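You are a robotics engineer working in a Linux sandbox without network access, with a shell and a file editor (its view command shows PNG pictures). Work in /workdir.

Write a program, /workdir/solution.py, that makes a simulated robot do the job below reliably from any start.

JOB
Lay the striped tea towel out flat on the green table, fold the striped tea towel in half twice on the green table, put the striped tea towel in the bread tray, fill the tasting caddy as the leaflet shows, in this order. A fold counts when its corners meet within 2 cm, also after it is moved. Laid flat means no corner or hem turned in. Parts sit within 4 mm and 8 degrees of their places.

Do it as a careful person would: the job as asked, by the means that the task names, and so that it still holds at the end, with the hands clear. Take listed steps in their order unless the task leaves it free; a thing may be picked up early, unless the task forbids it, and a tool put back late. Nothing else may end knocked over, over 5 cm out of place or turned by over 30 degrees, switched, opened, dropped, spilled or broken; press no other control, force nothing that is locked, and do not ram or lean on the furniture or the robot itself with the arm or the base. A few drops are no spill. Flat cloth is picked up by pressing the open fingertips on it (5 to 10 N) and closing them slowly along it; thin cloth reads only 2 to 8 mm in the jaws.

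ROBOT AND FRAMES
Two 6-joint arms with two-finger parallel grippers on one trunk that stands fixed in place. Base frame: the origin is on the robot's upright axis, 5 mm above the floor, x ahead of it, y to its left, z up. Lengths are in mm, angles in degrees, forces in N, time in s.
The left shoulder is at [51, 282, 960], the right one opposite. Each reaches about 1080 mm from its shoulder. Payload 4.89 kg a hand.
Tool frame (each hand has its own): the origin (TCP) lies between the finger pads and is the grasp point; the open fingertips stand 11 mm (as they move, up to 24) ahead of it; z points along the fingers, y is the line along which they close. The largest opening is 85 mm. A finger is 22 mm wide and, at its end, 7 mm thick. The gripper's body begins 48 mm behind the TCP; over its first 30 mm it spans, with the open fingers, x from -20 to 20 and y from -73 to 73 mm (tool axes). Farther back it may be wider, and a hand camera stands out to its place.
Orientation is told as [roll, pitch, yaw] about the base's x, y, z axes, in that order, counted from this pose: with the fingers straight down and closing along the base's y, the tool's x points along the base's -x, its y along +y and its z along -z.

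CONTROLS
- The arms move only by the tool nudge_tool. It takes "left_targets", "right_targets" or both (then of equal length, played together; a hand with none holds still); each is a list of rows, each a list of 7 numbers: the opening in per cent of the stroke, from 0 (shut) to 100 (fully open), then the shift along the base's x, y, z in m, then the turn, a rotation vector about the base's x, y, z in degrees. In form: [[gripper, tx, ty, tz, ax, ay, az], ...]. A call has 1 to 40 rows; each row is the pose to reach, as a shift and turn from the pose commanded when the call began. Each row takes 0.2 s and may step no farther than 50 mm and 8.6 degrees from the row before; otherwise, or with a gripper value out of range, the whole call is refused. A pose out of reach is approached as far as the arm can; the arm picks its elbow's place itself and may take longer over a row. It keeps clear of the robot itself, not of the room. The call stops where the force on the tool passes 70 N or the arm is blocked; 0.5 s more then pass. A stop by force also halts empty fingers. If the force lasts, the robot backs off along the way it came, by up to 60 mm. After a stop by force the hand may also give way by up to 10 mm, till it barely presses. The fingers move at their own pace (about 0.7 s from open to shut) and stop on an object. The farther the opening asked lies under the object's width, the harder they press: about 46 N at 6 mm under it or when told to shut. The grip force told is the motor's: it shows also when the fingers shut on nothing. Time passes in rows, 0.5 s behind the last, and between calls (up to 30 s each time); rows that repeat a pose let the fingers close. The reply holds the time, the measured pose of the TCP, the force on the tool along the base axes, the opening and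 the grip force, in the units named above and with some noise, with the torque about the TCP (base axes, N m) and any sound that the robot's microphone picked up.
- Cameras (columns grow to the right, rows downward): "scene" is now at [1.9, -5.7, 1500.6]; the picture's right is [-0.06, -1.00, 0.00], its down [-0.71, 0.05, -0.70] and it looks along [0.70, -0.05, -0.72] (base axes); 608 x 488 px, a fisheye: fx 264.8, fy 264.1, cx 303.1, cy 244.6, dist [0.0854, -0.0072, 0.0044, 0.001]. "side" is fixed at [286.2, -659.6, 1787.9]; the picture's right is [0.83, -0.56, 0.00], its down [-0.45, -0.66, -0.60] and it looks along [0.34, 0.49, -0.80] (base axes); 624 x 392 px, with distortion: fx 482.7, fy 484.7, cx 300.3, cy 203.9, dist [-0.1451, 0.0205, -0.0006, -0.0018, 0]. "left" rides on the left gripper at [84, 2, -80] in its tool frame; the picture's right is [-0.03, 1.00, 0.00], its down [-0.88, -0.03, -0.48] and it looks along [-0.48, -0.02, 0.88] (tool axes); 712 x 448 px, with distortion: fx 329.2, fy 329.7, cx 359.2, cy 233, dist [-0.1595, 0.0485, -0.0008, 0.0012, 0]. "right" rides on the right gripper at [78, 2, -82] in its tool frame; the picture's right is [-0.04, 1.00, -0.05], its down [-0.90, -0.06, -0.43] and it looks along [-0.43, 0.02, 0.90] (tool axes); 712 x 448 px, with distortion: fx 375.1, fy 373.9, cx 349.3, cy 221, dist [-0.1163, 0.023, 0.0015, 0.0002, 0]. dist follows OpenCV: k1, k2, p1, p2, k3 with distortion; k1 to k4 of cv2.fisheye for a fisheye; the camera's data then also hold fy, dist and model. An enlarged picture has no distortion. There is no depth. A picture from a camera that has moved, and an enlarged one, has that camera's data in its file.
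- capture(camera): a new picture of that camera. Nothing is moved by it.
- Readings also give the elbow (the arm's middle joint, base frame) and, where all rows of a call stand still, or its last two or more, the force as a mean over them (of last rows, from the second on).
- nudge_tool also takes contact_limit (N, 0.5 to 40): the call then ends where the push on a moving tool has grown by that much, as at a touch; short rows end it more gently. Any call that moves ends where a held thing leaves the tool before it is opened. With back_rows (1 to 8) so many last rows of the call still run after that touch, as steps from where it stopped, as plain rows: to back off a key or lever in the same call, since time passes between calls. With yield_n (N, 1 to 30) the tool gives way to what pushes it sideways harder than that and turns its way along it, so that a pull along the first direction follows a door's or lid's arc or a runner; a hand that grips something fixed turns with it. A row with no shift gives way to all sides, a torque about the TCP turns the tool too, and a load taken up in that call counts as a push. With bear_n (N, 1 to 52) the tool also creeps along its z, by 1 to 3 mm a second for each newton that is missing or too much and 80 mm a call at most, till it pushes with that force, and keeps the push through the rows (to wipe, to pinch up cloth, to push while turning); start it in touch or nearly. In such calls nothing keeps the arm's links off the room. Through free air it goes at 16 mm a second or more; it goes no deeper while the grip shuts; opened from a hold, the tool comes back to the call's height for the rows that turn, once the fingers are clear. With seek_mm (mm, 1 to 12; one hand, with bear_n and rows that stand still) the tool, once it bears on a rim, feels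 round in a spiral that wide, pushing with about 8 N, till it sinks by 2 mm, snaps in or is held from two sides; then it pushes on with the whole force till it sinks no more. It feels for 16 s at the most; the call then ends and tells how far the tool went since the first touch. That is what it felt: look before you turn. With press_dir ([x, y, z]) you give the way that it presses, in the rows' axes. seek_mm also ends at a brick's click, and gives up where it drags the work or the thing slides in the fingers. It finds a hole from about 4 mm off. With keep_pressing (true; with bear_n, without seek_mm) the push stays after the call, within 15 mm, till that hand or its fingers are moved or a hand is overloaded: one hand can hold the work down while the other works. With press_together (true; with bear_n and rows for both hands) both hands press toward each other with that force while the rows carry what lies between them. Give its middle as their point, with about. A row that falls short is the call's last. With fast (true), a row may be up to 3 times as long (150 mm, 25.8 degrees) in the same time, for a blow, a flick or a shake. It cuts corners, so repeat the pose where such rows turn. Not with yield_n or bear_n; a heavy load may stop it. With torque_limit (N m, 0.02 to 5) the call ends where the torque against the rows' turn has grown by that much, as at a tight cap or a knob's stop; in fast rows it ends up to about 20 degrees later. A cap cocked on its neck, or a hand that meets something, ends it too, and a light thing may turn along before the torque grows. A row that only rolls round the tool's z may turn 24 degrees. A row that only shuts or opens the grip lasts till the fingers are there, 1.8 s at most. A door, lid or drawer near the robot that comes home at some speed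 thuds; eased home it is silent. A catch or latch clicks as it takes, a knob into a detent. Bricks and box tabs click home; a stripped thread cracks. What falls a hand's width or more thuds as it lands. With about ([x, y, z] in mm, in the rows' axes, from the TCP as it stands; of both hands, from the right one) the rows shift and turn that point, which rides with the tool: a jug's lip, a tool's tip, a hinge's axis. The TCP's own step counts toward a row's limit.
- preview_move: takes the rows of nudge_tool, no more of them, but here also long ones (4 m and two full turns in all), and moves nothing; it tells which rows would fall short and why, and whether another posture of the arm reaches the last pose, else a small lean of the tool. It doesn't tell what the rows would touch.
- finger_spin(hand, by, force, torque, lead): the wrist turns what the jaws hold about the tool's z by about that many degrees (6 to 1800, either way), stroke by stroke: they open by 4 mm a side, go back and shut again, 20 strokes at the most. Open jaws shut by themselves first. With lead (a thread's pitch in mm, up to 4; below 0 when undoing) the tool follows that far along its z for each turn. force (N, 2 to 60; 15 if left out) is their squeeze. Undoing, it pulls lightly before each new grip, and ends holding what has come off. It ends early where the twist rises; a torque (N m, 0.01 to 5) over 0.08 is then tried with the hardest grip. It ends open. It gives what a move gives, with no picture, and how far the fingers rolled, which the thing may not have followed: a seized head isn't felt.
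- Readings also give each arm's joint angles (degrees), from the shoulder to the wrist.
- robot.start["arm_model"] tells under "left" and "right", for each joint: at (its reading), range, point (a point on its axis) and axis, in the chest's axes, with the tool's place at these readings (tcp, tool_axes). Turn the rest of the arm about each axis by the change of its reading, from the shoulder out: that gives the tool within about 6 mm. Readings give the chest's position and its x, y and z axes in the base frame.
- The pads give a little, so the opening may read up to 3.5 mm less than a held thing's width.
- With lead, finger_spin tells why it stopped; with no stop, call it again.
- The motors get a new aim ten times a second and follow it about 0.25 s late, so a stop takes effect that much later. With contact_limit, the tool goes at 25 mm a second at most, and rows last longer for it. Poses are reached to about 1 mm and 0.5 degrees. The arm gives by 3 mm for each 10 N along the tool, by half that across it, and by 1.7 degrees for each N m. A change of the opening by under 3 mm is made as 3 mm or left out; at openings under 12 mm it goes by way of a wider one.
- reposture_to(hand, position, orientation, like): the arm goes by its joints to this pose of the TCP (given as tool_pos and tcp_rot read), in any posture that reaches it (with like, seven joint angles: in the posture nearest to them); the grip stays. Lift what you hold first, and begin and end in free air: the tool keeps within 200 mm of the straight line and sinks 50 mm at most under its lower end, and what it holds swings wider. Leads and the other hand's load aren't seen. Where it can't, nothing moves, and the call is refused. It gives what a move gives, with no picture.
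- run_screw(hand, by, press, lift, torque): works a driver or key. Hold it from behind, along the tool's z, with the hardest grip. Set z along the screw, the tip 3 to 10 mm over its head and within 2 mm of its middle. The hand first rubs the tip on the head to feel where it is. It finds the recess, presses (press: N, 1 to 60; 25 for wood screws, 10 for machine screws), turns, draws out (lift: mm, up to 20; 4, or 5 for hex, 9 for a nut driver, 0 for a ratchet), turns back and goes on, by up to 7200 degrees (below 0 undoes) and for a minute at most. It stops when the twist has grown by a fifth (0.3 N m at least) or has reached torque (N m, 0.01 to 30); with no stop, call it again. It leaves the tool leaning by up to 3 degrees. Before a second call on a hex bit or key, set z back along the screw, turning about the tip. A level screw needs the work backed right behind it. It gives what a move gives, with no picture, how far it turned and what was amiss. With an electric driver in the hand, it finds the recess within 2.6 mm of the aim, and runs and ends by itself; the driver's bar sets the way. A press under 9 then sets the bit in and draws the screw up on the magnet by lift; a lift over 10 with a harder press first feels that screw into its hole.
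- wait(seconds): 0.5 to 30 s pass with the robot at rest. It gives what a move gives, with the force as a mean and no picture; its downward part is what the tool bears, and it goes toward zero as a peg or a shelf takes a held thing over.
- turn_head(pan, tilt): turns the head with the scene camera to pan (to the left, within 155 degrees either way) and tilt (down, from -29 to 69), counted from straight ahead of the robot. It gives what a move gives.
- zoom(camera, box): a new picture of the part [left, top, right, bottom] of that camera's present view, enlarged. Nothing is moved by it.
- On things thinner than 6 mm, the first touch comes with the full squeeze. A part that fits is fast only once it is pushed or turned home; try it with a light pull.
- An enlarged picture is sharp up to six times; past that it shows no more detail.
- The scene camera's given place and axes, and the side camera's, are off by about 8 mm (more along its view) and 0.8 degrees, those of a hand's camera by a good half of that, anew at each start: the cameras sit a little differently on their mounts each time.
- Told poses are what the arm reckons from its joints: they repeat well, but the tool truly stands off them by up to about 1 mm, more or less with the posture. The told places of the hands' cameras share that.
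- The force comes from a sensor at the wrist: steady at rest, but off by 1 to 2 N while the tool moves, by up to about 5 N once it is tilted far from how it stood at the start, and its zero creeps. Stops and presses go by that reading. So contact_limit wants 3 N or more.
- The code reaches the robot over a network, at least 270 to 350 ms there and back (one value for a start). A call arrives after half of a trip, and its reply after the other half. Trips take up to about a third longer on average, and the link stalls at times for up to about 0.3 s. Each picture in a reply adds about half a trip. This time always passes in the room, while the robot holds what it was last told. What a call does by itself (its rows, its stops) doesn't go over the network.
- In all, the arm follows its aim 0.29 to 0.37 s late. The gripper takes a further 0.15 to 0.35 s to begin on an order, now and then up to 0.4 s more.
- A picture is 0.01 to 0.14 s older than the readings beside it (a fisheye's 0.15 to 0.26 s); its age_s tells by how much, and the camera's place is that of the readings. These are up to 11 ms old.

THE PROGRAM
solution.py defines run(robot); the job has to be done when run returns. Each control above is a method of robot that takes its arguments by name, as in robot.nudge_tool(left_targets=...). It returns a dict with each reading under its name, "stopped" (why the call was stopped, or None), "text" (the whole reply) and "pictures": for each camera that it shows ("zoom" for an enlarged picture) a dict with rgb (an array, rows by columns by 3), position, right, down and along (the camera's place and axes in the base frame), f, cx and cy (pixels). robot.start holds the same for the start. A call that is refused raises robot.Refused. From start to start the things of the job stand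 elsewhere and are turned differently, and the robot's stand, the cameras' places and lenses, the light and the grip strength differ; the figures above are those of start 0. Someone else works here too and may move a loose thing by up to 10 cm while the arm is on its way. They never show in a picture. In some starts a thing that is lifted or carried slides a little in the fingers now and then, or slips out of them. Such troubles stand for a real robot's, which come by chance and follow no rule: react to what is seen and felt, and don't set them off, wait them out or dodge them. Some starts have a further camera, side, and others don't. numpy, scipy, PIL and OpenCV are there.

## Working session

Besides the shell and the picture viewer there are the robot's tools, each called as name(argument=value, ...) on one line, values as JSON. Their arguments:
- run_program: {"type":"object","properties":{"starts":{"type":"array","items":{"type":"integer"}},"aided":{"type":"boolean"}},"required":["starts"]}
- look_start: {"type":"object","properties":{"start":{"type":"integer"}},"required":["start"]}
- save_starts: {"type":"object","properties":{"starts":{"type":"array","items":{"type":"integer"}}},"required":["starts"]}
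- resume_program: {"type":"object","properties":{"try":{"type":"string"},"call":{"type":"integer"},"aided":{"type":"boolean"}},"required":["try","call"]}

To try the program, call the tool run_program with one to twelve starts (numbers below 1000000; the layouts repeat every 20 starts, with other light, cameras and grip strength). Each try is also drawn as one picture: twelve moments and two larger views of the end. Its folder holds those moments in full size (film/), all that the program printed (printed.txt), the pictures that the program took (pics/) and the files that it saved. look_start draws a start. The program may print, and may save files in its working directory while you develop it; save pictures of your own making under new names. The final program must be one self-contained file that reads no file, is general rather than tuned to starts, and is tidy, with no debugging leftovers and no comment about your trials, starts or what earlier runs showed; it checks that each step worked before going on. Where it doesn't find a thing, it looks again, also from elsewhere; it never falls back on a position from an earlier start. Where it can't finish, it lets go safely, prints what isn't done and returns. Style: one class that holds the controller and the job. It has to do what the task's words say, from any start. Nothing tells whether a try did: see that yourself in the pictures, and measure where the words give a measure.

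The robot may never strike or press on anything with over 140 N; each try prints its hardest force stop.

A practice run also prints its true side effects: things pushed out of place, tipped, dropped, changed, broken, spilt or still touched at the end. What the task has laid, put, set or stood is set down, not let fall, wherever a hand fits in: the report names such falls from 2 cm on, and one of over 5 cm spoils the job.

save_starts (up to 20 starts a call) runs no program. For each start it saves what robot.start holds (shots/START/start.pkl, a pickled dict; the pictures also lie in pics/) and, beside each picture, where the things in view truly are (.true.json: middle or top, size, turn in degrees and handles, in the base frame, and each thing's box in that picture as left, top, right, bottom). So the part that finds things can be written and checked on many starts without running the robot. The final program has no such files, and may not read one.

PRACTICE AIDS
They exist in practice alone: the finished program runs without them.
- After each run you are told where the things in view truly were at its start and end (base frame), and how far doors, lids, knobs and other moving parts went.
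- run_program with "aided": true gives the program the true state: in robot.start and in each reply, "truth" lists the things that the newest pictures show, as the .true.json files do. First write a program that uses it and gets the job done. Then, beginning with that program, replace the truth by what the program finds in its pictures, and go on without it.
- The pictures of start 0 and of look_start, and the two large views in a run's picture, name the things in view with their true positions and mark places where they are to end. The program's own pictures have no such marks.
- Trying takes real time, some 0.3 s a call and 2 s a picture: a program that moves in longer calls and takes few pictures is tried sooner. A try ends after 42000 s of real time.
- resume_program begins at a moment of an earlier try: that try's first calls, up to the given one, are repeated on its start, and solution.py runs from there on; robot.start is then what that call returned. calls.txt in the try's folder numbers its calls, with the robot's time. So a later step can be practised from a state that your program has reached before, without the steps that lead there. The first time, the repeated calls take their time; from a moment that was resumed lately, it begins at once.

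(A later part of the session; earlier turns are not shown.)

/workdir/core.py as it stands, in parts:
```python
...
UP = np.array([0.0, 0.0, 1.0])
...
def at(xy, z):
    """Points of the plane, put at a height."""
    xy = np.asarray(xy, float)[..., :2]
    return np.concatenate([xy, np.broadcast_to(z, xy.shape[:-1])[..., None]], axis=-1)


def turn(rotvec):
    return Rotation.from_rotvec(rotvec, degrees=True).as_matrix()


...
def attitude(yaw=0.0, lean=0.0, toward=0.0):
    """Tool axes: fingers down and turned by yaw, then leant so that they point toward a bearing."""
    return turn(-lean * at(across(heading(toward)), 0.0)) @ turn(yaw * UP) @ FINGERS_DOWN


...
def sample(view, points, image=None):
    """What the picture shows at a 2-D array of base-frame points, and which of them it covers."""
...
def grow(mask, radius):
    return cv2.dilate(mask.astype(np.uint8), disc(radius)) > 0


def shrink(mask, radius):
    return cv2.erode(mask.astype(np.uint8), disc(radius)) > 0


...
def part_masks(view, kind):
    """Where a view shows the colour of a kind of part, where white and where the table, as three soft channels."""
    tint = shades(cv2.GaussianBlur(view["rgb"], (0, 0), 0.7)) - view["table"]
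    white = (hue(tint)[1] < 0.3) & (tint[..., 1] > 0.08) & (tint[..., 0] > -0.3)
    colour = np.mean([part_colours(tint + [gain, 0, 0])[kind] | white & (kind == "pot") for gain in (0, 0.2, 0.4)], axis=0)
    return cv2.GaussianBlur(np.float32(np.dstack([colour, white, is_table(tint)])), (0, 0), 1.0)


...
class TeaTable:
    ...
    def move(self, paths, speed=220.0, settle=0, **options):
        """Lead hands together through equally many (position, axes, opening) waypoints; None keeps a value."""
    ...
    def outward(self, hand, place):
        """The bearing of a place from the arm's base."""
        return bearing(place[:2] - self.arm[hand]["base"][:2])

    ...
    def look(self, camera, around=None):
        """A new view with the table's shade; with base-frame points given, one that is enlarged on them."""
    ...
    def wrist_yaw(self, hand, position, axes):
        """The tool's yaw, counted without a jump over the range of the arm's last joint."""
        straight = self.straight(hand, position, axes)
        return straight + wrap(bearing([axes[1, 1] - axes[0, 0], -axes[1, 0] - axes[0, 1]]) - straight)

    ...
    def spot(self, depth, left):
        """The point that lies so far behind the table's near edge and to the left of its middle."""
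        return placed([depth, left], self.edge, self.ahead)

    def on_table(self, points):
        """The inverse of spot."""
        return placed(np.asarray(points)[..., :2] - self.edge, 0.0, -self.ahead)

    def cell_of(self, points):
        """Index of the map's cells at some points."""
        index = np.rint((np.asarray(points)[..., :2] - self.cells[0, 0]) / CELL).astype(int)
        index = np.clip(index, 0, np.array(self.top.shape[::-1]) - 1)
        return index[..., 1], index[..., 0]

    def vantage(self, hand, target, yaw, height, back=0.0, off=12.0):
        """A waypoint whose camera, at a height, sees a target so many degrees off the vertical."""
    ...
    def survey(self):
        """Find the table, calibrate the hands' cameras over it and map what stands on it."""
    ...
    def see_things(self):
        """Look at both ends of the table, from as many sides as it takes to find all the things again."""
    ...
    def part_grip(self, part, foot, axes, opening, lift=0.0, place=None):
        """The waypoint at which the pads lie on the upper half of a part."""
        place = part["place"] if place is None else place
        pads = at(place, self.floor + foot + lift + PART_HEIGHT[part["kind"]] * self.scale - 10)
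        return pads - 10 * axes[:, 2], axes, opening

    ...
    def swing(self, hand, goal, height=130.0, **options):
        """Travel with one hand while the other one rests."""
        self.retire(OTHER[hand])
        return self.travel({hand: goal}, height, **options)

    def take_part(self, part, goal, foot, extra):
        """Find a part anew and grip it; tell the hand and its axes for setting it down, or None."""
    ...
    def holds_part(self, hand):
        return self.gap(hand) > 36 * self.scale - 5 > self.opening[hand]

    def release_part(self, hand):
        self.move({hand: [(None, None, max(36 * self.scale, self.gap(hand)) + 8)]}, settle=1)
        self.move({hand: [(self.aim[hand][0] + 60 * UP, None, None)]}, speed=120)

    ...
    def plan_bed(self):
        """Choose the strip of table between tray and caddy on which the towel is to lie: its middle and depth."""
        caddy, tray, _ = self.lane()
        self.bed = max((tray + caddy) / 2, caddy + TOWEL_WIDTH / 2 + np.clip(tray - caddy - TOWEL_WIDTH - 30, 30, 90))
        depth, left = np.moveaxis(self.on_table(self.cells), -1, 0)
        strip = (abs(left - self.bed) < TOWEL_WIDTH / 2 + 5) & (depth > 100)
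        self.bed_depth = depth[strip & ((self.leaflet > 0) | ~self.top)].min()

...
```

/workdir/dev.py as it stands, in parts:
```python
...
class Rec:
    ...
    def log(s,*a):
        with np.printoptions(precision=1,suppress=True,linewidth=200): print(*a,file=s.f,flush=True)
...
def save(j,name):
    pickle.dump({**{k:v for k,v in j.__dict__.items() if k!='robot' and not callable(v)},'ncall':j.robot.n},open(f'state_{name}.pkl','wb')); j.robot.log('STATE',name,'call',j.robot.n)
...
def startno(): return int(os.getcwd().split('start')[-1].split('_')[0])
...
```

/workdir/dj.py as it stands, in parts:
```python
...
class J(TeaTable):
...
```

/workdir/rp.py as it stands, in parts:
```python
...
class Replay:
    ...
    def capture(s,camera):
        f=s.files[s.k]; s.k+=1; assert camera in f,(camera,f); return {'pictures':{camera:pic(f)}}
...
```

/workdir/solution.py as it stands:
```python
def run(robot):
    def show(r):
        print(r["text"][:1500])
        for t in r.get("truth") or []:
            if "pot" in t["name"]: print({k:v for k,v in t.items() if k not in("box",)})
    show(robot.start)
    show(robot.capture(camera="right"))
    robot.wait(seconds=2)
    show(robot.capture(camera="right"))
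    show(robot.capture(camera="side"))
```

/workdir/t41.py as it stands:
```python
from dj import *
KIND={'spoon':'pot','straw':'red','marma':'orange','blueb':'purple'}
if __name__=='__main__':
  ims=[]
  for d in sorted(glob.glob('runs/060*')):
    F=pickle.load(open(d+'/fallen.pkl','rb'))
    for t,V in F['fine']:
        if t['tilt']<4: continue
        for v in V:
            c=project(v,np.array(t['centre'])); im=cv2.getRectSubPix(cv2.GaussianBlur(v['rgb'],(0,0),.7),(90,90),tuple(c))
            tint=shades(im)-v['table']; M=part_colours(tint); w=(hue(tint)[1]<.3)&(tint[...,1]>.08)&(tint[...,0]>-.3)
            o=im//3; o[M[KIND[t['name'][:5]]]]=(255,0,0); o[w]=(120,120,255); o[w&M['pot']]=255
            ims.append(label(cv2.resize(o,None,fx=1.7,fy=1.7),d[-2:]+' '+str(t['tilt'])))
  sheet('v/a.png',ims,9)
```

```bash
cd /workdir; ls runs/*/fallen.pkl; cat t44.py; cat > drop2.py <<'E'
import sys; sys.path.insert(0,"/workdir")
from dj import *
def topple(j,part,place,height,lean,spin):
    taken=j.take_part(part,j.spot(100,-300),0.0,0.0)
    if not taken: return
    hand,axes=taken
    axes=turn((j.outward(hand,place)+spin-j.wrist_yaw(hand,at(place,800),axes))*UP)@axes
    j.swing(hand,j.part_grip(part,0,axes,None,75,place),height=120,settle=1)
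    if j.holds_part(hand):
        R=turn(lean*axes[:,1])@axes
        j.move({hand:[j.part_grip(part,0,R,None,75,place),j.part_grip(part,0,R,None,height,place)]},speed=80,settle=1)
    j.release_part(hand)
def run(robot):
    r=Rec(robot); j=J(r); j.survey(); j.plan_bed(); save(j,'survey')
    rng=np.random.default_rng(startno())
    def border():
        V=[]
        for depth,yaw in ((130,-60),(130,20),(330,-40),(330,20)):
            j.swing('right',j.vantage('right',j.spot(depth,-j.breadth/2-40),j.ahead+yaw,360,0,15),settle=1); V.append(j.look('right'))
        return V
    out={'before':border(),'fine':[]}
    S=[sample(v,at(j.cells,j.floor+10),part_masks(v,'pot')[...,1]) for v in out['before']]
    white=np.average([s[0] for s in S],axis=0,weights=[s[1]+1e-3 for s in S])>.6
    d,l=np.moveaxis(j.on_table(j.cells),-1,0); l=-l-j.breadth/2
    picks=[j.parts[0],j.parts[1],j.parts[3+startno()%3],j.parts[3+(startno()+1)%3]]
    used=[]
    for k,part in enumerate(picks):
        ok=shrink(grow(white,2)|j.top,8)&(d>60)&(d<400)&(l>(25 if k%2 else 0))&(l<70)
        for o in used: ok&=np.linalg.norm(j.cells-o,axis=-1)>70
        if not ok.any(): continue
        place=j.cells[ok][rng.integers(ok.sum())]; used.append(place)
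        up=k==startno()%8
        topple(j,part,place,3 if up else 8,0 if up else -50,rng.uniform(-80,10))
        j.parts=[p for p in j.parts if p is not part]
    save(j,'fallen')
    views=[]; look=j.look
    j.look=lambda *a:(views.append(look(*a)),views[-1])[1]
    j.note_fallen=lambda v:None
    j.see_things(); j.look=look
    out['views']=views; out['border']=border(); r.capture(camera='scene')
    for t in [t for t in r.truth if 'jar' in t['name'] or 'spoon pot' in t['name']]:
        m=np.array(t['centre'])[:2]
        if t['centre'][2]>600 and (t['tilt']>20 or not j.top[j.cell_of(m)]):
            V=[]
            for d in (-90,0,90):
                j.swing('right',j.vantage('right',m,j.outward('right',m)+d,310,0,28),settle=1); V.append(j.look('right'))
            out['fine'].append((t,V)); r.log('FALLEN',t,j.on_table(m))
    pickle.dump(out,open('fallen.pkl','wb')); save(j,'end')
E
python3 - <<'E'
from dj import *
a=attitude(0); print((turn(-50*a[:,1])@a)[:,2])
E
cp drop2.py solution.py
```

```text
runs/060_start81/fallen.pkl
runs/060_start82/fallen.pkl
runs/060_start83/fallen.pkl
runs/060_start84/fallen.pkl
runs/060_start85/fallen.pkl
runs/060_start86/fallen.pkl
runs/060_start88/fallen.pkl
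runs/060_start90/fallen.pkl
from dj import *
from t41 import KIND
import core
for d in sorted(glob.glob('runs/060*')):
    F=pickle.load(open(d+'/fallen.pkl','rb')); j=offline(J); restore(j,d[5:],'end',False)
    T=[t for t in [r for n,k,r in replies(d) if r.get('truth') and len([t for t in r['truth'] if t['name'][:5] in KIND])>=5][-1]['truth'] if t['name'][:5] in KIND]
    free=j.top&~grow(j.leaflet>0,6)&~j.covers(*j.tray)
    for t in T:
        k=KIND[t['name'][:5]]; others=[np.array(o['centre'][:2]) for o in T if o is not t]
        fr=free&np.all([np.linalg.norm(j.cells-o,axis=-1)>28 for o in others],axis=0)
        print(d[-2:],k,t['centre'],'rise',90-t['tilt'])
        for V in [F['views']]+[V for u,V in F['fine'] if dist(u['centre'],t['centre'])<60][:1]:
            p=find_pose(V,k,j.cells,fr,others,j.floor,j.scale)
            if p is None or dist(p[:3],t['centre'])>5 or abs(p[4]-90+t['tilt'])>15: print('   BAD')
            if k=='pot' and p is not None: print('    hollow',[round(float(hollowness(V,p[:3],s*part_axis(p),j.scale)),2) for s in (1,-1)])
[ 0.76604444  0.         -0.64278761]
```

```bash
cd /workdir && cat solution.py && ls && wc -l src/*.py
```

```text
import sys; sys.path.insert(0,"/workdir")
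from dj import *
def topple(j,part,place,height,lean,spin):
    taken=j.take_part(part,j.spot(100,-300),0.0,0.0)
    if not taken: return
    hand,axes=taken
    axes=turn((j.outward(hand,place)+spin-j.wrist_yaw(hand,at(place,800),axes))*UP)@axes
    j.swing(hand,j.part_grip(part,0,axes,None,75,place),height=120,settle=1)
    if j.holds_part(hand):
        R=turn(lean*axes[:,1])@axes
        j.move({hand:[j.part_grip(part,0,R,None,75,place),j.part_grip(part,0,R,None,height,place)]},speed=80,settle=1)
    j.release_part(hand)
def run(robot):
    r=Rec(robot); j=J(r); j.survey(); j.plan_bed(); save(j,'survey')
    rng=np.random.default_rng(startno())
    def border():
        V=[]
        for depth,yaw in ((130,-60),(130,20),(330,-40),(330,20)):
            j.swing('right',j.vantage('right',j.spot(depth,-j.breadth/2-40),j.ahead+yaw,360,0,15),settle=1); V.append(j.look('right'))
        return V
    out={'before':border(),'fine':[]}
    S=[sample(v,at(j.cells,j.floor+10),part_masks(v,'pot')[...,1]) for v in out['before']]
    white=np.average([s[0] for s in S],axis=0,weights=[s[1]+1e-3 for s in S])>.6
    d,l=np.moveaxis(j.on_table(j.cells),-1,0); l=-l-j.breadth/2
    picks=[j.parts[0],j.parts[1],j.parts[3+startno()%3],j.parts[3+(startno()+1)%3]]
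    used=[]
    for k,part in enumerate(picks):
        ok=shrink(grow(white,2)|j.top,8)&(d>60)&(d<400)&(l>(25 if k%2 else 0))&(l<70)
        for o in used: ok&=np.linalg.norm(j.cells-o,axis=-1)>70
        if not ok.any(): continue
        place=j.cells[ok][rng.integers(ok.sum())]; used.append(place)
        up=k==startno()%8
        topple(j,part,place,3 if up else 8,0 if up else -50,rng.uniform(-80,10))
        j.parts=[p for p in j.parts if p is not part]
    save(j,'fallen')
    views=[]; look=j.look
    j.look=lambda *a:(views.append(look(*a)),views[-1])[1]
    j.note_fallen=lambda v:None
    j.see_things(); j.look=look
    out['views']=views; out['border']=border(); r.capture(camera='scene')
    for t in [t for t in r.truth if 'jar' in t['name'] or 'spoon pot' in t['name']]:
        m=np.array(t['centre'])[:2]
        if t['centre'][2]>600 and (t['tilt']>20 or not j.top[j.cell_of(m)]):
            V=[]
            for d in (-90,0,90):
                j.swing('right',j.vantage('right',m,j.outward('right',m)+d,310,0,28),settle=1); V.append(j.look('right'))
            out['fine'].append((t,V)); r.log('FALLEN',t,j.on_table(m))
    pickle.dump(out,open('fallen.pkl','wb')); save(j,'end')
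__pycache__
build.py
cal5.pkl
cand_071.py
cand_073.py
core.py
dev.py
dj.py
drop.py
drop2.py
e.py
e71.py
e72.py
e74.py
exp.py
f0.py
f1.py
f2.py
fake.py
fimg.py
fin.py
final_066.py
final_074.py
fold1.pkl
folds.py
foldset.pkl
keys.py
lib0.py
lint.py
lint2.py
m.py
mont.py
pics
pmap.py
rp.py
runs
s.sh
s99.py
sheet.py
shots
solution.py
spread.pkl
src
src_039
src_042
src_050
src_051
src_055
src_058
src_059
src_065
src_066
src_073
src_074
src_old
start0
story.py
sv.sh
t1.py
t10.py
t11.py
t12.py
t13.py
t14.py
t15.py
t16.py
t17.py
t18.py
t19.py
t2.py
t20.py
t21.py
t22.py
t23.py
t24.py
t25.py
t26.py
t27.py
t28.py
t29.py
t3.py
t30.py
t31.py
t32.py
t33.py
t34.py
t35.py
t36.py
t37.py
t38.py
t39.py
t4.py
t40.py
t41.py
t42.py
t43.py
t44.out
t44.py
t44s.py
t45.py
t46.py
t47.py
t48.py
t49.py
t5.py
t50.py
t51.py
t52.py
t53.py
t54.py
t55.py
t56.py
t57.py
t58.py
t59.py
t6.py
t60.py
t61.py
t62.py
t63.out
t63.py
t64.py
t65.py
t7.py
t8.py
t9.py
up.sh
v
var
   156 src/a_head.py
    57 src/b_calib.py
   282 src/c_things.py
   117 src/d_towel.py
   198 src/m_motion.py
   253 src/n_survey.py
   243 src/p_parts.py
   207 src/q_cloth.py
   417 src/r_towel.py
   306 src/s_fold.py
     4 src/z_run.py
  2240 total
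```

```bash
cd /workdir && cat src/c_things.py
```

```text
# ---------------------------------------------------------------- things on the table

JARS = ("red", "orange", "purple")
PART_RADIUS, POT_BORE = 17.4, 14.3
PART_HEIGHT = {"pot": 47.9, "red": 42.4, "orange": 42.4, "purple": 42.4}
PART_COUNT = {"pot": 3, "red": 1, "orange": 1, "purple": 1}
TIP_SPINS = (100, -100, 135, -135)
JAR_BAND, HOLLOW = (-0.27, 0.02), 0.15
TRAY_HEIGHT, TRAY_FLOOR = 30.0, 5.0
SOCKET_PITCH, SOCKET_RADIUS, SOCKET_HEIGHT, SOCKET_FLOOR = 55.6, 24.5, 21.9, 11.0
CADDY_CLARITY = 0.6
LABELS = np.array([(column * SOCKET_PITCH, -58.5) for column in (-1, 0, 1)])
SOCKETS = SOCKET_PITCH * np.array([(column, row) for row in (0.5, -0.5) for column in (-1, 0, 1)])


def disc(radius):
    return cv2.getStructuringElement(cv2.MORPH_ELLIPSE, (2 * int(radius) + 1,) * 2)


def grow(mask, radius):
    return cv2.dilate(mask.astype(np.uint8), disc(radius)) > 0


def shrink(mask, radius):
    return cv2.erode(mask.astype(np.uint8), disc(radius)) > 0


def blobs(mask, least=1):
    """The connected parts of a mask, largest first."""
    labels, _ = ndimage.label(mask)
    sizes = np.bincount(labels.ravel())[1:]
    return [labels == k + 1 for k in np.argsort(-sizes) if sizes[k] >= least]


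def outline(mask):
    contours, _ = cv2.findContours(mask.astype(np.uint8), cv2.RETR_EXTERNAL, cv2.CHAIN_APPROX_NONE)
    return max(contours, key=len)[:, 0].astype(np.float32)


def ring(count):
    return heading(np.arange(count) * 360.0 / count).T


def placed(points, middle, angle):
    """Points of a thing's own frame in the base frame."""
    return np.asarray(points, float) @ np.array([heading(angle), heading(angle + 90)]) + middle


def shades(rgb):
    """Log lightness (of green), redness and blueness; a limit on the saturation makes cameras more alike."""
    rgb = np.asarray(rgb, np.float32)
    log = np.log(np.maximum(rgb, 0.2 * rgb.max(axis=-1, keepdims=True)) + 8)
    return np.stack([log[..., 1], log[..., 0] - log[..., 1], log[..., 2] - log[..., 1]], axis=-1)


def table_shade(rgb):
    """The shade of the table among some pixels: the least red one that is common."""
    shade = shades(rgb).reshape(-1, 3)
    shade = shade[abs(shade[:, 1] - np.percentile(shade[:, 1], 15)) <= 0.07]
    return np.median(shade, axis=0)


def is_table(tint):
    """Which pixels show the table top, lit or in shadow; a tint is a shade less the table's."""
    return (tint[..., 1] < 0.1) & (tint[..., 2] < 0.15) & (tint[..., 0] > -1.5)


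def part_colours(tint):
    """For each kind of part, where a tint is that of its top; the caddy's wood is darker in red than the lids."""
    angle, strength = hue(tint)
    glow = tint[..., 0] + tint[..., 1]
    return {"pot": (strength < 0.2) & (tint[..., 1] > 0.08),
            "purple": (strength >= 0.2) & (angle > 41) & (angle < 110),
            "red": (angle > -30) & (angle < 41) & ((strength > 1.1) | (strength > 0.5) & (glow > 0.05)),
            "orange": (strength >= 0.2) & (angle > -100) & (angle <= -30) & (glow > np.where(strength > 1.25, 0.1, 0.27))}


def find_parts(view, floor, low, high, scale=1.0):
    """Jars and pots by their round tops, as (kind, place, clarity)."""
    height = floor + 45 * scale
    image, seen = sample(view, at(grid(low, high), height))
    log = cv2.GaussianBlur(np.log(image.astype(np.float32) + 20), (0, 0), 0.7)
    slope_y, slope_x = np.gradient(log, axis=(0, 1))
    radii = PART_RADIUS * scale * np.array([0.84, 0.92, 1.0, 1.08])
    votes = np.zeros((len(radii), *seen.shape), np.float32)
    for x, y in ring(24)[:12].astype(np.float32):
        radial, sideways = (abs(slope_x * a + slope_y * b).max(axis=-1) for a, b in ((x, y), (-y, x)))
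        edge = cv2.dilate(np.clip((radial - 2 * sideways) / 0.03, 0, 1), disc(1))
        for vote, radius in zip(votes, radii):
            for sign in (1, -1):
                vote += np.roll(edge, (round(sign * radius * y), round(sign * radius * x)), (0, 1)) / 24
    votes = cv2.GaussianBlur(votes.max(axis=0), (0, 0), 0.8) * shrink(seen, 20)
    tint = shades(image) - view["table"]
    parts = []
    for row, column in np.argwhere((votes > 0.7) & (votes == cv2.dilate(votes, np.ones((25, 25))))):
        spots = np.array([column, row]) + np.arange(1, 20 * scale)[:, None, None] * ring(24)
        patch = cv2.remap(tint, spots.astype(np.float32), None, cv2.INTER_LINEAR)
        middle = np.median(patch[:14], axis=(0, 1))
        kind = next((kind for kind, shows in part_colours(middle).items() if shows), None)
        even = np.mean(abs(patch[:14, :, 1:] - middle[1:]).max(axis=-1) < (0.15 if kind == "pot" else 0.45))
        hollow = np.mean(patch[13:, :, 0].max(axis=0) > patch[10:14, :, 0].min(axis=0) + 0.12)
        if kind and even > 0.85 and (kind != "pot" or hollow > 0.7 and patch[13:, :, 0].max(axis=0).min() > -0.3):
            place = on_plane(view, project(view, at(low + np.array([column, row]), height)),
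                             floor + PART_HEIGHT[kind] * scale)[0]
            parts.append((kind, place, float(votes[row, column])))
    return parts


def fit_circles(view, circles, start, steps):
    """Fit parameters so that circles follow edges; circles(p) gives middles, radius, height and the edge's sign."""
    image = cv2.GaussianBlur(np.log(view["rgb"].astype(np.float32) + 20), (0, 0), 1.0)
    spokes = ring(48)

    def weakness(p, width):
        middles, radius, height, sign = circles(p)
        (inner, seen), (outer, also) = (sample(view, at(middles[:, None] + (radius + d) * spokes, height), image)
                                        for d in (-width, width))
        step = sign * (inner - outer).mean(axis=-1) if sign else abs(inner - outer).max(axis=-1)
        return -np.mean(np.arcsinh(step / 0.15) * seen * also)

    best = np.array(start, float)
    for width in (2.5, 1.2, 0.6):
        simplex = np.vstack([best, best + np.diag(steps) * width])
        best = optimize.minimize(weakness, best, (width,), "Nelder-Mead",
                                 options={"initial_simplex": simplex, "xatol": 0.02, "fatol": 1e-3}).x
    return best, -weakness(best, 1.2)


def hue(tint):
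    """Hue angle (red near 0, blue above, yellow below) and strength of colour."""
    red, blue = tint[..., 1] - 0.22, tint[..., 2] - 0.05
    return np.degrees(np.arctan2(blue, red)), np.hypot(red, blue)


def is_wood(tint):
    """Warm colours of any kind: wood is told from stripes and lids by its breadth."""
    angle, strength = hue(tint)
    return (strength > 0.17) & (tint[..., 1] > 0.25) & (angle < 75) & (angle > -100)


def is_red(tint):
    angle, strength = hue(tint)
    return (strength > 0.4) & (angle > -55) & (angle < 45)


def find_caddies(view, floor, low, high):
    """Middle, direction of the rows and scale of whatever looks like the caddy's sockets, the clearest first."""
    image, seen = sample(view, at(grid(low, high, 2), floor + 12))
    tint = shades(image) - view["table"]
    wood = ndimage.binary_fill_holes(shrink(grow(is_wood(tint) & seen, 1), 1))
    fits = []
    for piece in blobs(grow(shrink(wood, 15), 15), 2500):
        middle, sides, angle = cv2.minAreaRect(outline(piece) * 2)
        angle, scale = angle + 90 * (sides[1] > sides[0]), max(sides) / 174
        covered = max(128 * scale - min(sides), 6) * heading(angle + 90)
        if max(sides) < 225:
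            fits.append(max((fit_caddy(view, floor, [*(low + middle + share * covered), angle, scale])
                             for share in (0, 0.5, -0.5)), key=lambda fit: fit[1]))
    return [fit for fit, clarity in sorted(fits, key=lambda f: -f[1]) if clarity > CADDY_CLARITY]


def centre_part(view, part, floor, scale):
    """The exact place of a part, from the rim of its top; None if that does not show near its place."""
    radius, sign = (POT_BORE, -1) if part["kind"] == "pot" else (PART_RADIUS, 0)
    height = floor + part["foot"] + PART_HEIGHT[part["kind"]] * scale
    for start in part["place"] + np.vstack([(0, 0), 3.5 * ring(4)]):
        place, clarity = fit_circles(view, lambda p: (p[None], radius * scale, height, sign), start, [1.0, 1.0])
        if clarity > 1.4 and dist(place, part["place"]) < 8:
            return place
    return None


def find_tray(view, floor, low, high):
    """Middle, direction of the long side, length and width of the tray, or None."""
    image, seen = sample(view, at(grid(low, high, 2), floor + TRAY_HEIGHT))
    for piece in blobs(grow(shrink(is_wood(shades(image) - view["table"]) & seen, 12), 12), 8000):
        middle, sides, angle = cv2.minAreaRect(outline(piece) * 2)
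        whole = seen[grow(piece, 2) & ~piece].mean() > 0.85 and 4 * piece.sum() > 0.7 * np.prod(sides)
        if whole and 150 < min(sides) < 260 and 215 < max(sides) < 330:
            return low + middle, wrap(angle + 90 * (sides[1] > sides[0]), 180), max(sides), min(sides)
    return None


def fit_caddy(view, floor, start):
    """Fit the rims of the caddy's sockets to a view, beginning with a guess; tell the fit and its clarity."""
    return fit_circles(view, lambda p: (placed(SOCKETS * p[3], p[:2], p[2]), SOCKET_RADIUS * p[3],
                                        floor + SOCKET_HEIGHT * p[3], 1), start, [1.5, 1.5, 1, 0.01])


def read_labels(view, floor, caddy):
    """The caddy, turned so that its second row is the labelled one, and the kind of part for each socket."""
    def label_shades(fit):
        spots = LABELS[:, None] + grid((-12, -1.5), (13, 2), 1.5).reshape(-1, 2)
        image, _ = sample(view, at(placed(spots * fit[3], fit[:2], fit[2]), floor + SOCKET_FLOOR * fit[3]))
        return np.median(shades(image), axis=1)

    caddy = max((caddy, caddy + [0, 0, 180, 0]), key=lambda fit: label_shades(fit).std(axis=0).prod())
    light, red, blue = label_shades(caddy).T
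    order = max(itertools.permutations(JARS), key=lambda o: light[o.index("orange")] + (blue - red)[o.index("purple")])
    return caddy, ["pot"] * 3 + list(order)


def part_masks(view, kind):
    """Where a view shows the colour of a kind of part, where white and where the table, as three soft channels."""
    tint = shades(cv2.GaussianBlur(view["rgb"], (0, 0), 0.7)) - view["table"]
    white = (hue(tint)[1] < 0.3) & (tint[..., 1] > 0.08) & (tint[..., 0] > -0.3)
    colour = np.mean([part_colours(tint + [gain, 0, 0])[kind] | white & (kind == "pot") for gain in (0, 0.2, 0.4)], axis=0)
    return cv2.GaussianBlur(np.float32(np.dstack([colour, white, is_table(tint)])), (0, 0), 1.0)


def pose_match(view, kind, poses, scale):
    """How well a view shows a part in each of some poses, by its wall, its nearer end and what is around it."""
    axis, sight = part_axis(poses), view["origin"] - poses[:, :3]
    sight /= np.linalg.norm(sight, axis=1, keepdims=True)
    side, facing = np.cross(axis, sight), np.sum(axis * sight, axis=1)
    broad = np.linalg.norm(side, axis=1)
    side *= PART_RADIUS * scale / broad[:, None]

    def shown(spots, sign):
        frame = np.stack([PART_HEIGHT[kind] * scale * (sign * axis.T).T, np.cross(side, axis), side], axis=1)
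        values, seen = sample(view, poses[:, None, :3] + np.array(spots) @ frame, view["masks"])
        return np.moveaxis(values, -1, 0) * seen

    spots = [(along, *heading(angle)) for along in np.linspace(-0.45, 0.45, 10) for angle in (-60, -25, 0, 25, 60)]
    colour, white, table = shown(spots, 1.0)
    wall = np.where([kind == "pot" or JAR_BAND[0] < spot[0] < JAR_BAND[1] for spot in spots], white, colour) - table
    colour, _, table = shown([(0.5, *0.85 * spoke) for spoke in ring(8)], np.sign(facing))
    around = shown([(along, *1.3 * heading(angle + 180 * (along > 0)))
                    for along in (-0.6, 0.6) for angle in (-90, -50, 0, 50, 90)]
                   + [(along, 0, y) for along in (-0.25, 0.25) for y in (-1.3, 1.3)], np.sign(facing))
    around = around[1] if kind == "pot" else around[0] / 2 + around[1]
    share = broad / (broad + 0.6 * abs(facing))
    return share * wall.mean(axis=1) + (1 - share) * (colour - table).mean(axis=1) - 1.4 * around.mean(axis=1)


def part_axis(pose):
    """The direction from a part's bottom to its top; a pose is its middle, and the bearing and rise of that axis."""
    flat, rise = heading(pose[..., 4])[..., None]
    return flat * at(heading(pose[..., 3]).T, 0.0) + rise * UP


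def fit_part(views, kind, place, others, floor, scale):
    """The pose in which a part near a place, and clear of others, best suits some views, and how well it does."""
    chance = np.random.default_rng(0)
    poses = chance.uniform([*place - 24, floor + 16, -180, -90], [*place + 24, floor + 42, 180, 90], (15000, 5))
    for spread in (6, 5, 4, 3, 2, 1.5, 1, 0.7, 0):
        match = np.mean([pose_match(view, kind, poses, scale) for view in views], axis=0)
        match -= (poses[:, 2] < floor + 14) + sum(np.linalg.norm(poses[:, :2] - other, axis=1) < 28 for other in others)
        best = poses[np.argsort(-match)[:100]]
        poses = np.vstack([best, np.repeat(best, 20, axis=0) + spread * chance.normal(0, [1, 1, 1, 4, 4], (2000, 5))])
    middle, axis = poses[0, :3], part_axis(poses[0])
    if kind == "pot":
        axis = max((axis, -axis), key=lambda end: hollowness(views, middle, end, scale))
    return np.array([*middle, bearing(axis), np.degrees(np.arcsin(axis[2]))]), match.max()


def hollowness(views, middle, end, scale):
    """How much darker one end of a pot is inside than at its rim; an end that no view faces gets a middling value."""
    view = max(views, key=lambda v: unit(v["origin"] - middle) @ end)
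    sight = unit(view["origin"] - middle)
    if sight @ end < 0.25:
        return HOLLOW
    side = unit(np.cross(end, sight))
    spots = middle + scale * (PART_HEIGHT["pot"] / 2 * end + grid((-20, -4), (21, 5)) @ [side, np.cross(end, side)])
    light = shades(sample(view, spots)[0])[..., 0].mean(axis=0)
    return min(light[:9].max(), light[-9:].max()) - light[11:-11].min()


def find_pose(views, kind, cells, free, others, floor, scale):
    """The pose of a part that stands or lies anyhow on the free ones of the map's cells, or None."""
    views = [{**view, "masks": part_masks(view, kind)} for view in views]
    shows, seen = zip(*(sample(view, at(cells, floor + 26), view["masks"][..., 0]) for view in views))
    share = np.average(shows, axis=0, weights=np.array(seen) + 1e-3)
    merit = ndimage.gaussian_filter(share, 12 / CELL) - ndimage.gaussian_filter(share, 30 / CELL)
    merit *= free & (np.sum(seen, axis=0) > 1)
    peaks = np.argwhere((merit > 0.05) & (merit == ndimage.maximum_filter(merit, 15)))
    fits = [fit_part([view for view, sees in zip(views, seen) if sees[peak]], kind, cells[peak], others, floor, scale)
            for peak in sorted(map(tuple, peaks), key=lambda peak: -merit[peak])[:3]]
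    pose, match = max(fits, key=lambda fit: fit[1], default=(None, 0.0))
    return pose if match > (0.7 if kind == "pot" else 0.42) else None
```

```bash
cd /workdir && cat src/p_parts.py
```

```text
    # ------------------------------------------------------------ jars and pots

    def part_grip(self, part, foot, axes, opening, lift=0.0, place=None):
        """The waypoint at which the pads lie on the upper half of a part."""
        place = part["place"] if place is None else place
        pads = at(place, self.floor + foot + lift + PART_HEIGHT[part["kind"]] * self.scale - 10)
        return pads - 10 * axes[:, 2], axes, opening

    def plan_carry(self, part, goal, foot, extra=0.0):
        """The hand and its axes for taking a part and for setting it down upright, with room at both ends."""
        room = self.room_map(np.maximum(self.relief(self.others(part)), extra))
        width, plans = 36 * self.scale, []
        for hand, lean in itertools.product(("right", "left"), (0, 10, -10, 18, -18, 25, -25, -32, -38)):
            ends = []
            for place, level, opening, wish in ((part["place"], part["foot"], width + 14, 12),
                                                (goal, foot, width + 8, 7)):
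                choices = [(-1e3, None)]
                for spin in range(-150, 151, 10) if lean >= 0 else (*range(110, 171, 10), *range(-170, -109, 10)):
                    yaw = self.outward(hand, place) + SIDE[hand] * 9 + spin
                    grip = self.part_grip(part, level, attitude(yaw, lean, yaw), opening, place=place)
                    if min(self.slack(hand, grip[0] + lift * UP, grip[1]) for lift in (0, 90)) > 6:
                        free = self.clearance(room, self.balls(hand, *grip))
                        choices.append((min(free - wish, 0) - 0.02 * abs(spin), grip[1]))
                ends.append(max(choices, key=lambda choice: choice[0]))
            plans.append((ends[0][0] + ends[1][0] - 0.15 * abs(lean), hand, ends[0][1], ends[1][1]))
            if plans[-1][0] > -3:
                break
        merit, *plan = max(plans, key=lambda p: p[0])
        if merit < -100:
            raise Trouble(f"the {part['kind']} part is out of reach")
        return plan

    def spot_part(self, part, view):
        """Search a view for a part around its place and note where it stands; tell whether it was found."""
        found = [p for p in self.sightings([view], part["place"] - 175, part["place"] + 175)
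                 if p["kind"] == part["kind"] and all(dist(p["place"], other["place"]) > 25 for other in self.others(part))]
        if found:
            part.update(found[0])
            self.centre(part, view)
        return bool(found)

    def centre(self, part, view):
        """Note a part's exact place; tell whether the view shows it there."""
        place = centre_part(view, part, self.floor, self.scale)
        if place is not None:
            part["place"] = place
        return place is not None

    def swing(self, hand, goal, height=130.0, **options):
        """Travel with one hand while the other one rests."""
        self.retire(OTHER[hand])
        return self.travel({hand: goal}, height, **options)

    def take_part(self, part, goal, foot, extra):
        """Find a part anew and grip it; tell the hand and its axes for setting it down, or None."""
        if not any(self.spot_part(part, self.look_at(part, *side, 5, 12)) for side in ((0, 270), (50, 340), (-50, 380))):
            return None
        opening = 36 * self.scale + 14
        hand, axes, end_axes = self.plan_carry(part, goal, foot, extra)
        if (self.swing(hand, self.part_grip(part, part["foot"], axes, opening, 42), settle=1)
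                and self.centre(part, self.look(hand))
                and self.grasp(hand, self.part_grip(part, part["foot"], axes, opening)[0], 36 * self.scale)):
            return hand, end_axes
        return None

    def holds_part(self, hand):
        return self.gap(hand) > 36 * self.scale - 5 > self.opening[hand]

    def release_part(self, hand):
        self.move({hand: [(None, None, max(36 * self.scale, self.gap(hand)) + 8)]}, settle=1)
        self.move({hand: [(self.aim[hand][0] + 60 * UP, None, None)]}, speed=120)

    def headroom(self, hand, part, place, extra):
        """How high over the table a held part has to be to clear what stands on its way to a place."""
        heights = cv2.dilate(np.maximum(self.relief(self.others(part)), extra), disc(48 / CELL))
        return np.clip(heights[self.cell_of(np.linspace(self.aim[hand][0][:2], place[:2], 40))].max() + 14, 42, 85)

    def set_down(self, hand, part, place, foot, axes, extra):
        """Carry a held part to a place and lower it; tell whether it stands there."""
        lift = self.headroom(hand, part, place, extra) - foot
        over, near, seat, deep = (self.part_grip(part, foot, axes, None, up, place) for up in (lift, foot + 8, 0, -14))
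        if not self.swing(hand, over, over[0][2] - self.floor, speed=140, settle=1) or not self.holds_part(hand):
            return False
        if foot and self.bare_cells([self.look(hand)], self.cells)[0][shrink(self.under_caddy(), 3)].mean() > 0.06:
            return False
        self.move({hand: [near]}, speed=60)
        for limit in (5, 7):
            if self.pose(hand)[0][2] > seat[0][2] + 2.5:
                self.move({hand: [deep]}, speed=15, contact_limit=limit)
                self.debug("touch", self.pose(hand)[0][2] - seat[0][2])
        if foot and self.pose(hand)[0][2] > seat[0][2] + 6:
            self.move({hand: [(None, None, None)]}, settle=2, bear_n=8, seek_mm=5, press_dir=[0, 0, -1])
        return self.holds_part(hand) and abs(self.pose(hand)[0][2] - seat[0][2]) < (6 if foot else 12)

    def carry_part(self, part, goal, foot=0.0, extra=0.0):
        """Move a part to a place on the table, or into a socket whose floor is at foot; tell whether it got there."""
        self.fumbled = part["kind"]
        taken = self.take_part(part, goal, foot, extra)
        if taken is None:
            return False
        hand, axes = taken
        home = part["place"], part["foot"], self.aim[hand][1]
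        there = self.set_down(hand, part, goal, foot, axes, extra)
        if there:
            self.fumbled = None
            part.update(place=np.array(goal), foot=foot)
        if there or self.holds_part(hand) and self.set_down(hand, part, *home, extra):
            self.release_part(hand)
        else:
            self.lower_part(hand)
        return there

    def others(self, part):
        return [other for other in self.parts if other is not part]

    def nearer(self, place):
        return "right" if self.on_table(place)[1] < 100 else "left"

    def look_at(self, part, yaw, height, back, off):
        """Look at a part with the nearer hand, from a side that is counted from the arm's direction."""
        hand = self.nearer(part["place"])
        yaw += self.outward(hand, part["place"])
        self.swing(hand, self.vantage(hand, part["place"], yaw, height, back, off), settle=1)
        return self.look(hand)

    def grasp(self, hand, position, width):
        """Lower the open fingers round a part and close them; where that fails, rise again. Tell whether it held."""
        opening = self.opening[hand]
        if self.move({hand: [(position + up * UP, None, None) for up in (30, 0)]}, speed=50, contact_limit=6):
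            self.move({hand: [(None, None, 36 * self.scale - 7)]}, settle=2)
            if abs(self.gap(hand) - width) < 4.5 and self.state[hand + "_gripper_force"] > 5:
                return True
            self.move({hand: [(None, None, opening)]})
        self.move({hand: [(position + 70 * UP, None, None)]})
        return False

    # ------------------------------------------------------------ parts that have fallen over

    def locate(self, part, views, region):
        """Search a region for a part in any pose; note its place and whether it has fallen, and tell its pose or None."""
        free = region & self.top & ~grow((self.leaflet > 0) | self.covers(*self.tray), 15 / CELL)
        places = [other["place"] for other in self.others(part)]
        for place in places:
            free &= np.linalg.norm(self.cells - place, axis=-1) > 28
        pose = find_pose(views, part["kind"], self.cells, free, places, self.floor, self.scale)
        if pose is not None:
            part.update(place=pose[:2], fallen=pose[4] < 65,
                        foot=SOCKET_FLOOR * self.scale * self.under_caddy()[self.cell_of(pose)])
        return pose

    def inspect(self, part):
        """Look at a part from three sides; tell its pose if it is there and has fallen."""
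        views = [self.look_at(part, yaw, 280, 0, 30) for yaw in (-90, 0, 90)]
        if part["kind"] == "pot" and any(self.spot_part(part, view) for view in views):
            return None
        radius = 120 if part["fallen"] else 45
        pose = self.locate(part, views, np.linalg.norm(self.cells - part["place"], axis=-1) < radius)
        if pose is None and part["fallen"]:
            self.parts = self.others(part)
        return pose if part["fallen"] else None

    def note_fallen(self, views):
        """Search the views for missing parts, and make sure that those of a kind that was fumbled are upright."""
        for kind, count in PART_COUNT.items():
            for _ in range(count - sum(part["kind"] == kind for part in self.parts)):
                part = {"kind": kind}
                if self.locate(part, views, self.top) is not None:
                    self.parts.append(part)
        for part in self.parts:
            if part["kind"] == self.fumbled and not part["fallen"]:
                self.inspect(part)
        self.fumbled = None

    def leeway(self, room, hand, position, axes, opening):
        """The clearance of a hand at a pose, up to 10 mm; far below zero where the arm cannot work there."""
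        twist = self.wrist_yaw(hand, position, axes) - self.straight(hand, position, axes)
        if min(self.slack(hand, position + lift * UP, axes) for lift in (0, 90)) < 6 or abs(twist) > 165:
            return -1e3
        return min(self.clearance(room, self.balls(hand, position, axes, opening)), 10.0)

    def free_place(self, room):
        """A place well within the table where there is room to tip a part upright."""
        def merit(place):
            hand = self.nearer(place)
            outward = self.outward(hand, place)
            position = at(place + 12 * heading(outward), self.floor + 35)
            start, end = ([self.leeway(room, hand, position, attitude(outward + spin, lean, outward + spin), 70.0)
                           for spin in spins] for lean, spins in ((30, (90, -90)), (-60, TIP_SPINS)))
            return (min(*start, max(end)) + 0.1 * min(room[0][self.cell_of(place)], 120)
                    - 0.01 * dist(place, self.spot(150, min(self.bed, 40))))

        bare = shrink(self.top, 65 / CELL) & ~self.covers(*self.tray)
        return max(self.cells[::10, ::10][bare[::10, ::10]], key=merit)

    def plan_righting(self, part, pose, extra):
        """The hand, the width and the two tool poses with which to bring a fallen part to a free place.

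        Given room, leaning fingers take it by its wall and tip it upright. Otherwise they take it by its wall or
        by its ends and lay it crosswise to the arm, where both its ends can be seen.
        """
        room = self.room_map(np.maximum(self.relief(self.others(part)), extra))
        goal = self.free_place(room)
        outward, end_outward = (self.outward(self.nearer(place), place) for place in (pose, goal))
        axis, length, plans = part_axis(pose), PART_HEIGHT[part["kind"]] * self.scale, []
        ways = [(quarter, lean, 0, spin) for quarter in range(0, 4, 1 if abs(pose[4]) < 30 else 2)
                for lean in (0, 12, 25, -12, -25, -38) for spin in ((0,) if quarter % 2 else (90, -90))]
        if pose[4] < -65 or pose[2] < self.floor + 25 and abs(wrap(pose[3] - outward, 180)) > 50:
            ways += [(2, 30, 90, spin) for spin in TIP_SPINS]
        for hand, (quarter, lean, tip, spin) in itertools.product(HANDS, ways):
            yaw, end_yaw = (pose[3] if pose[4] > -65 else outward + 90) + 90 * quarter, end_outward + spin
            axes, end_axes = attitude(yaw, lean, yaw), attitude(end_yaw, lean - tip, end_yaw)
            offset, change = 6 * UP + (6 * axis if tip else 0) - 10 * axes[:, 2], end_axes @ axes.T
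            height = abs(change[2] @ axis) * length / 2 + np.linalg.norm(change[:2] @ axis) * 18 * self.scale
            ends = (pose[:3] + offset, axes), (at(goal, self.floor + height) + change @ offset, end_axes)
            width = length if quarter % 2 else 36 * self.scale
            cost = 0.1 * abs(lean) + 2 * (quarter % 2) + 0.5 * SIDE[hand] - 0.06 * tip
            plans.append((min(self.leeway(room, hand, *end, width + 16) for end in ends) - cost, hand, width, *ends))
        merit, *plan = max(plans, key=lambda p: p[0])
        if merit < -100:
            raise Trouble(f"the {part['kind']} part has rolled out of reach")
        return plan

    def stand_up(self, extra=0.0):
        """If a part has fallen over, stand it upright at a free place; tell whether there was one."""
        part = next((part for part in self.parts if part["fallen"]), None)
        for _ in range(4 if part else 0):
            pose = self.inspect(part)
            if pose is None:
                break
            hand, width, (position, axes), (goal, end_axes) = self.plan_righting(part, pose, extra)
            if self.swing(hand, (position + 50 * UP, axes, width + 16), settle=1) and self.grasp(hand, position, width):
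                height = self.headroom(hand, part, goal, extra) + 36
                self.swing(hand, (goal + 18 * UP, end_axes, None), height, speed=140, settle=2)
                part["place"] = self.pose(hand)[0][:2]
                self.lower_part(hand)
        return part is not None

    def lower_part(self, hand):
        """Lower a held part till it touches, and let it go."""
        if self.holds_part(hand):
            self.move({hand: [(at(self.aim[hand][0], self.floor + 15), None, None)]}, speed=15, contact_limit=5)
        self.release_part(hand)
```

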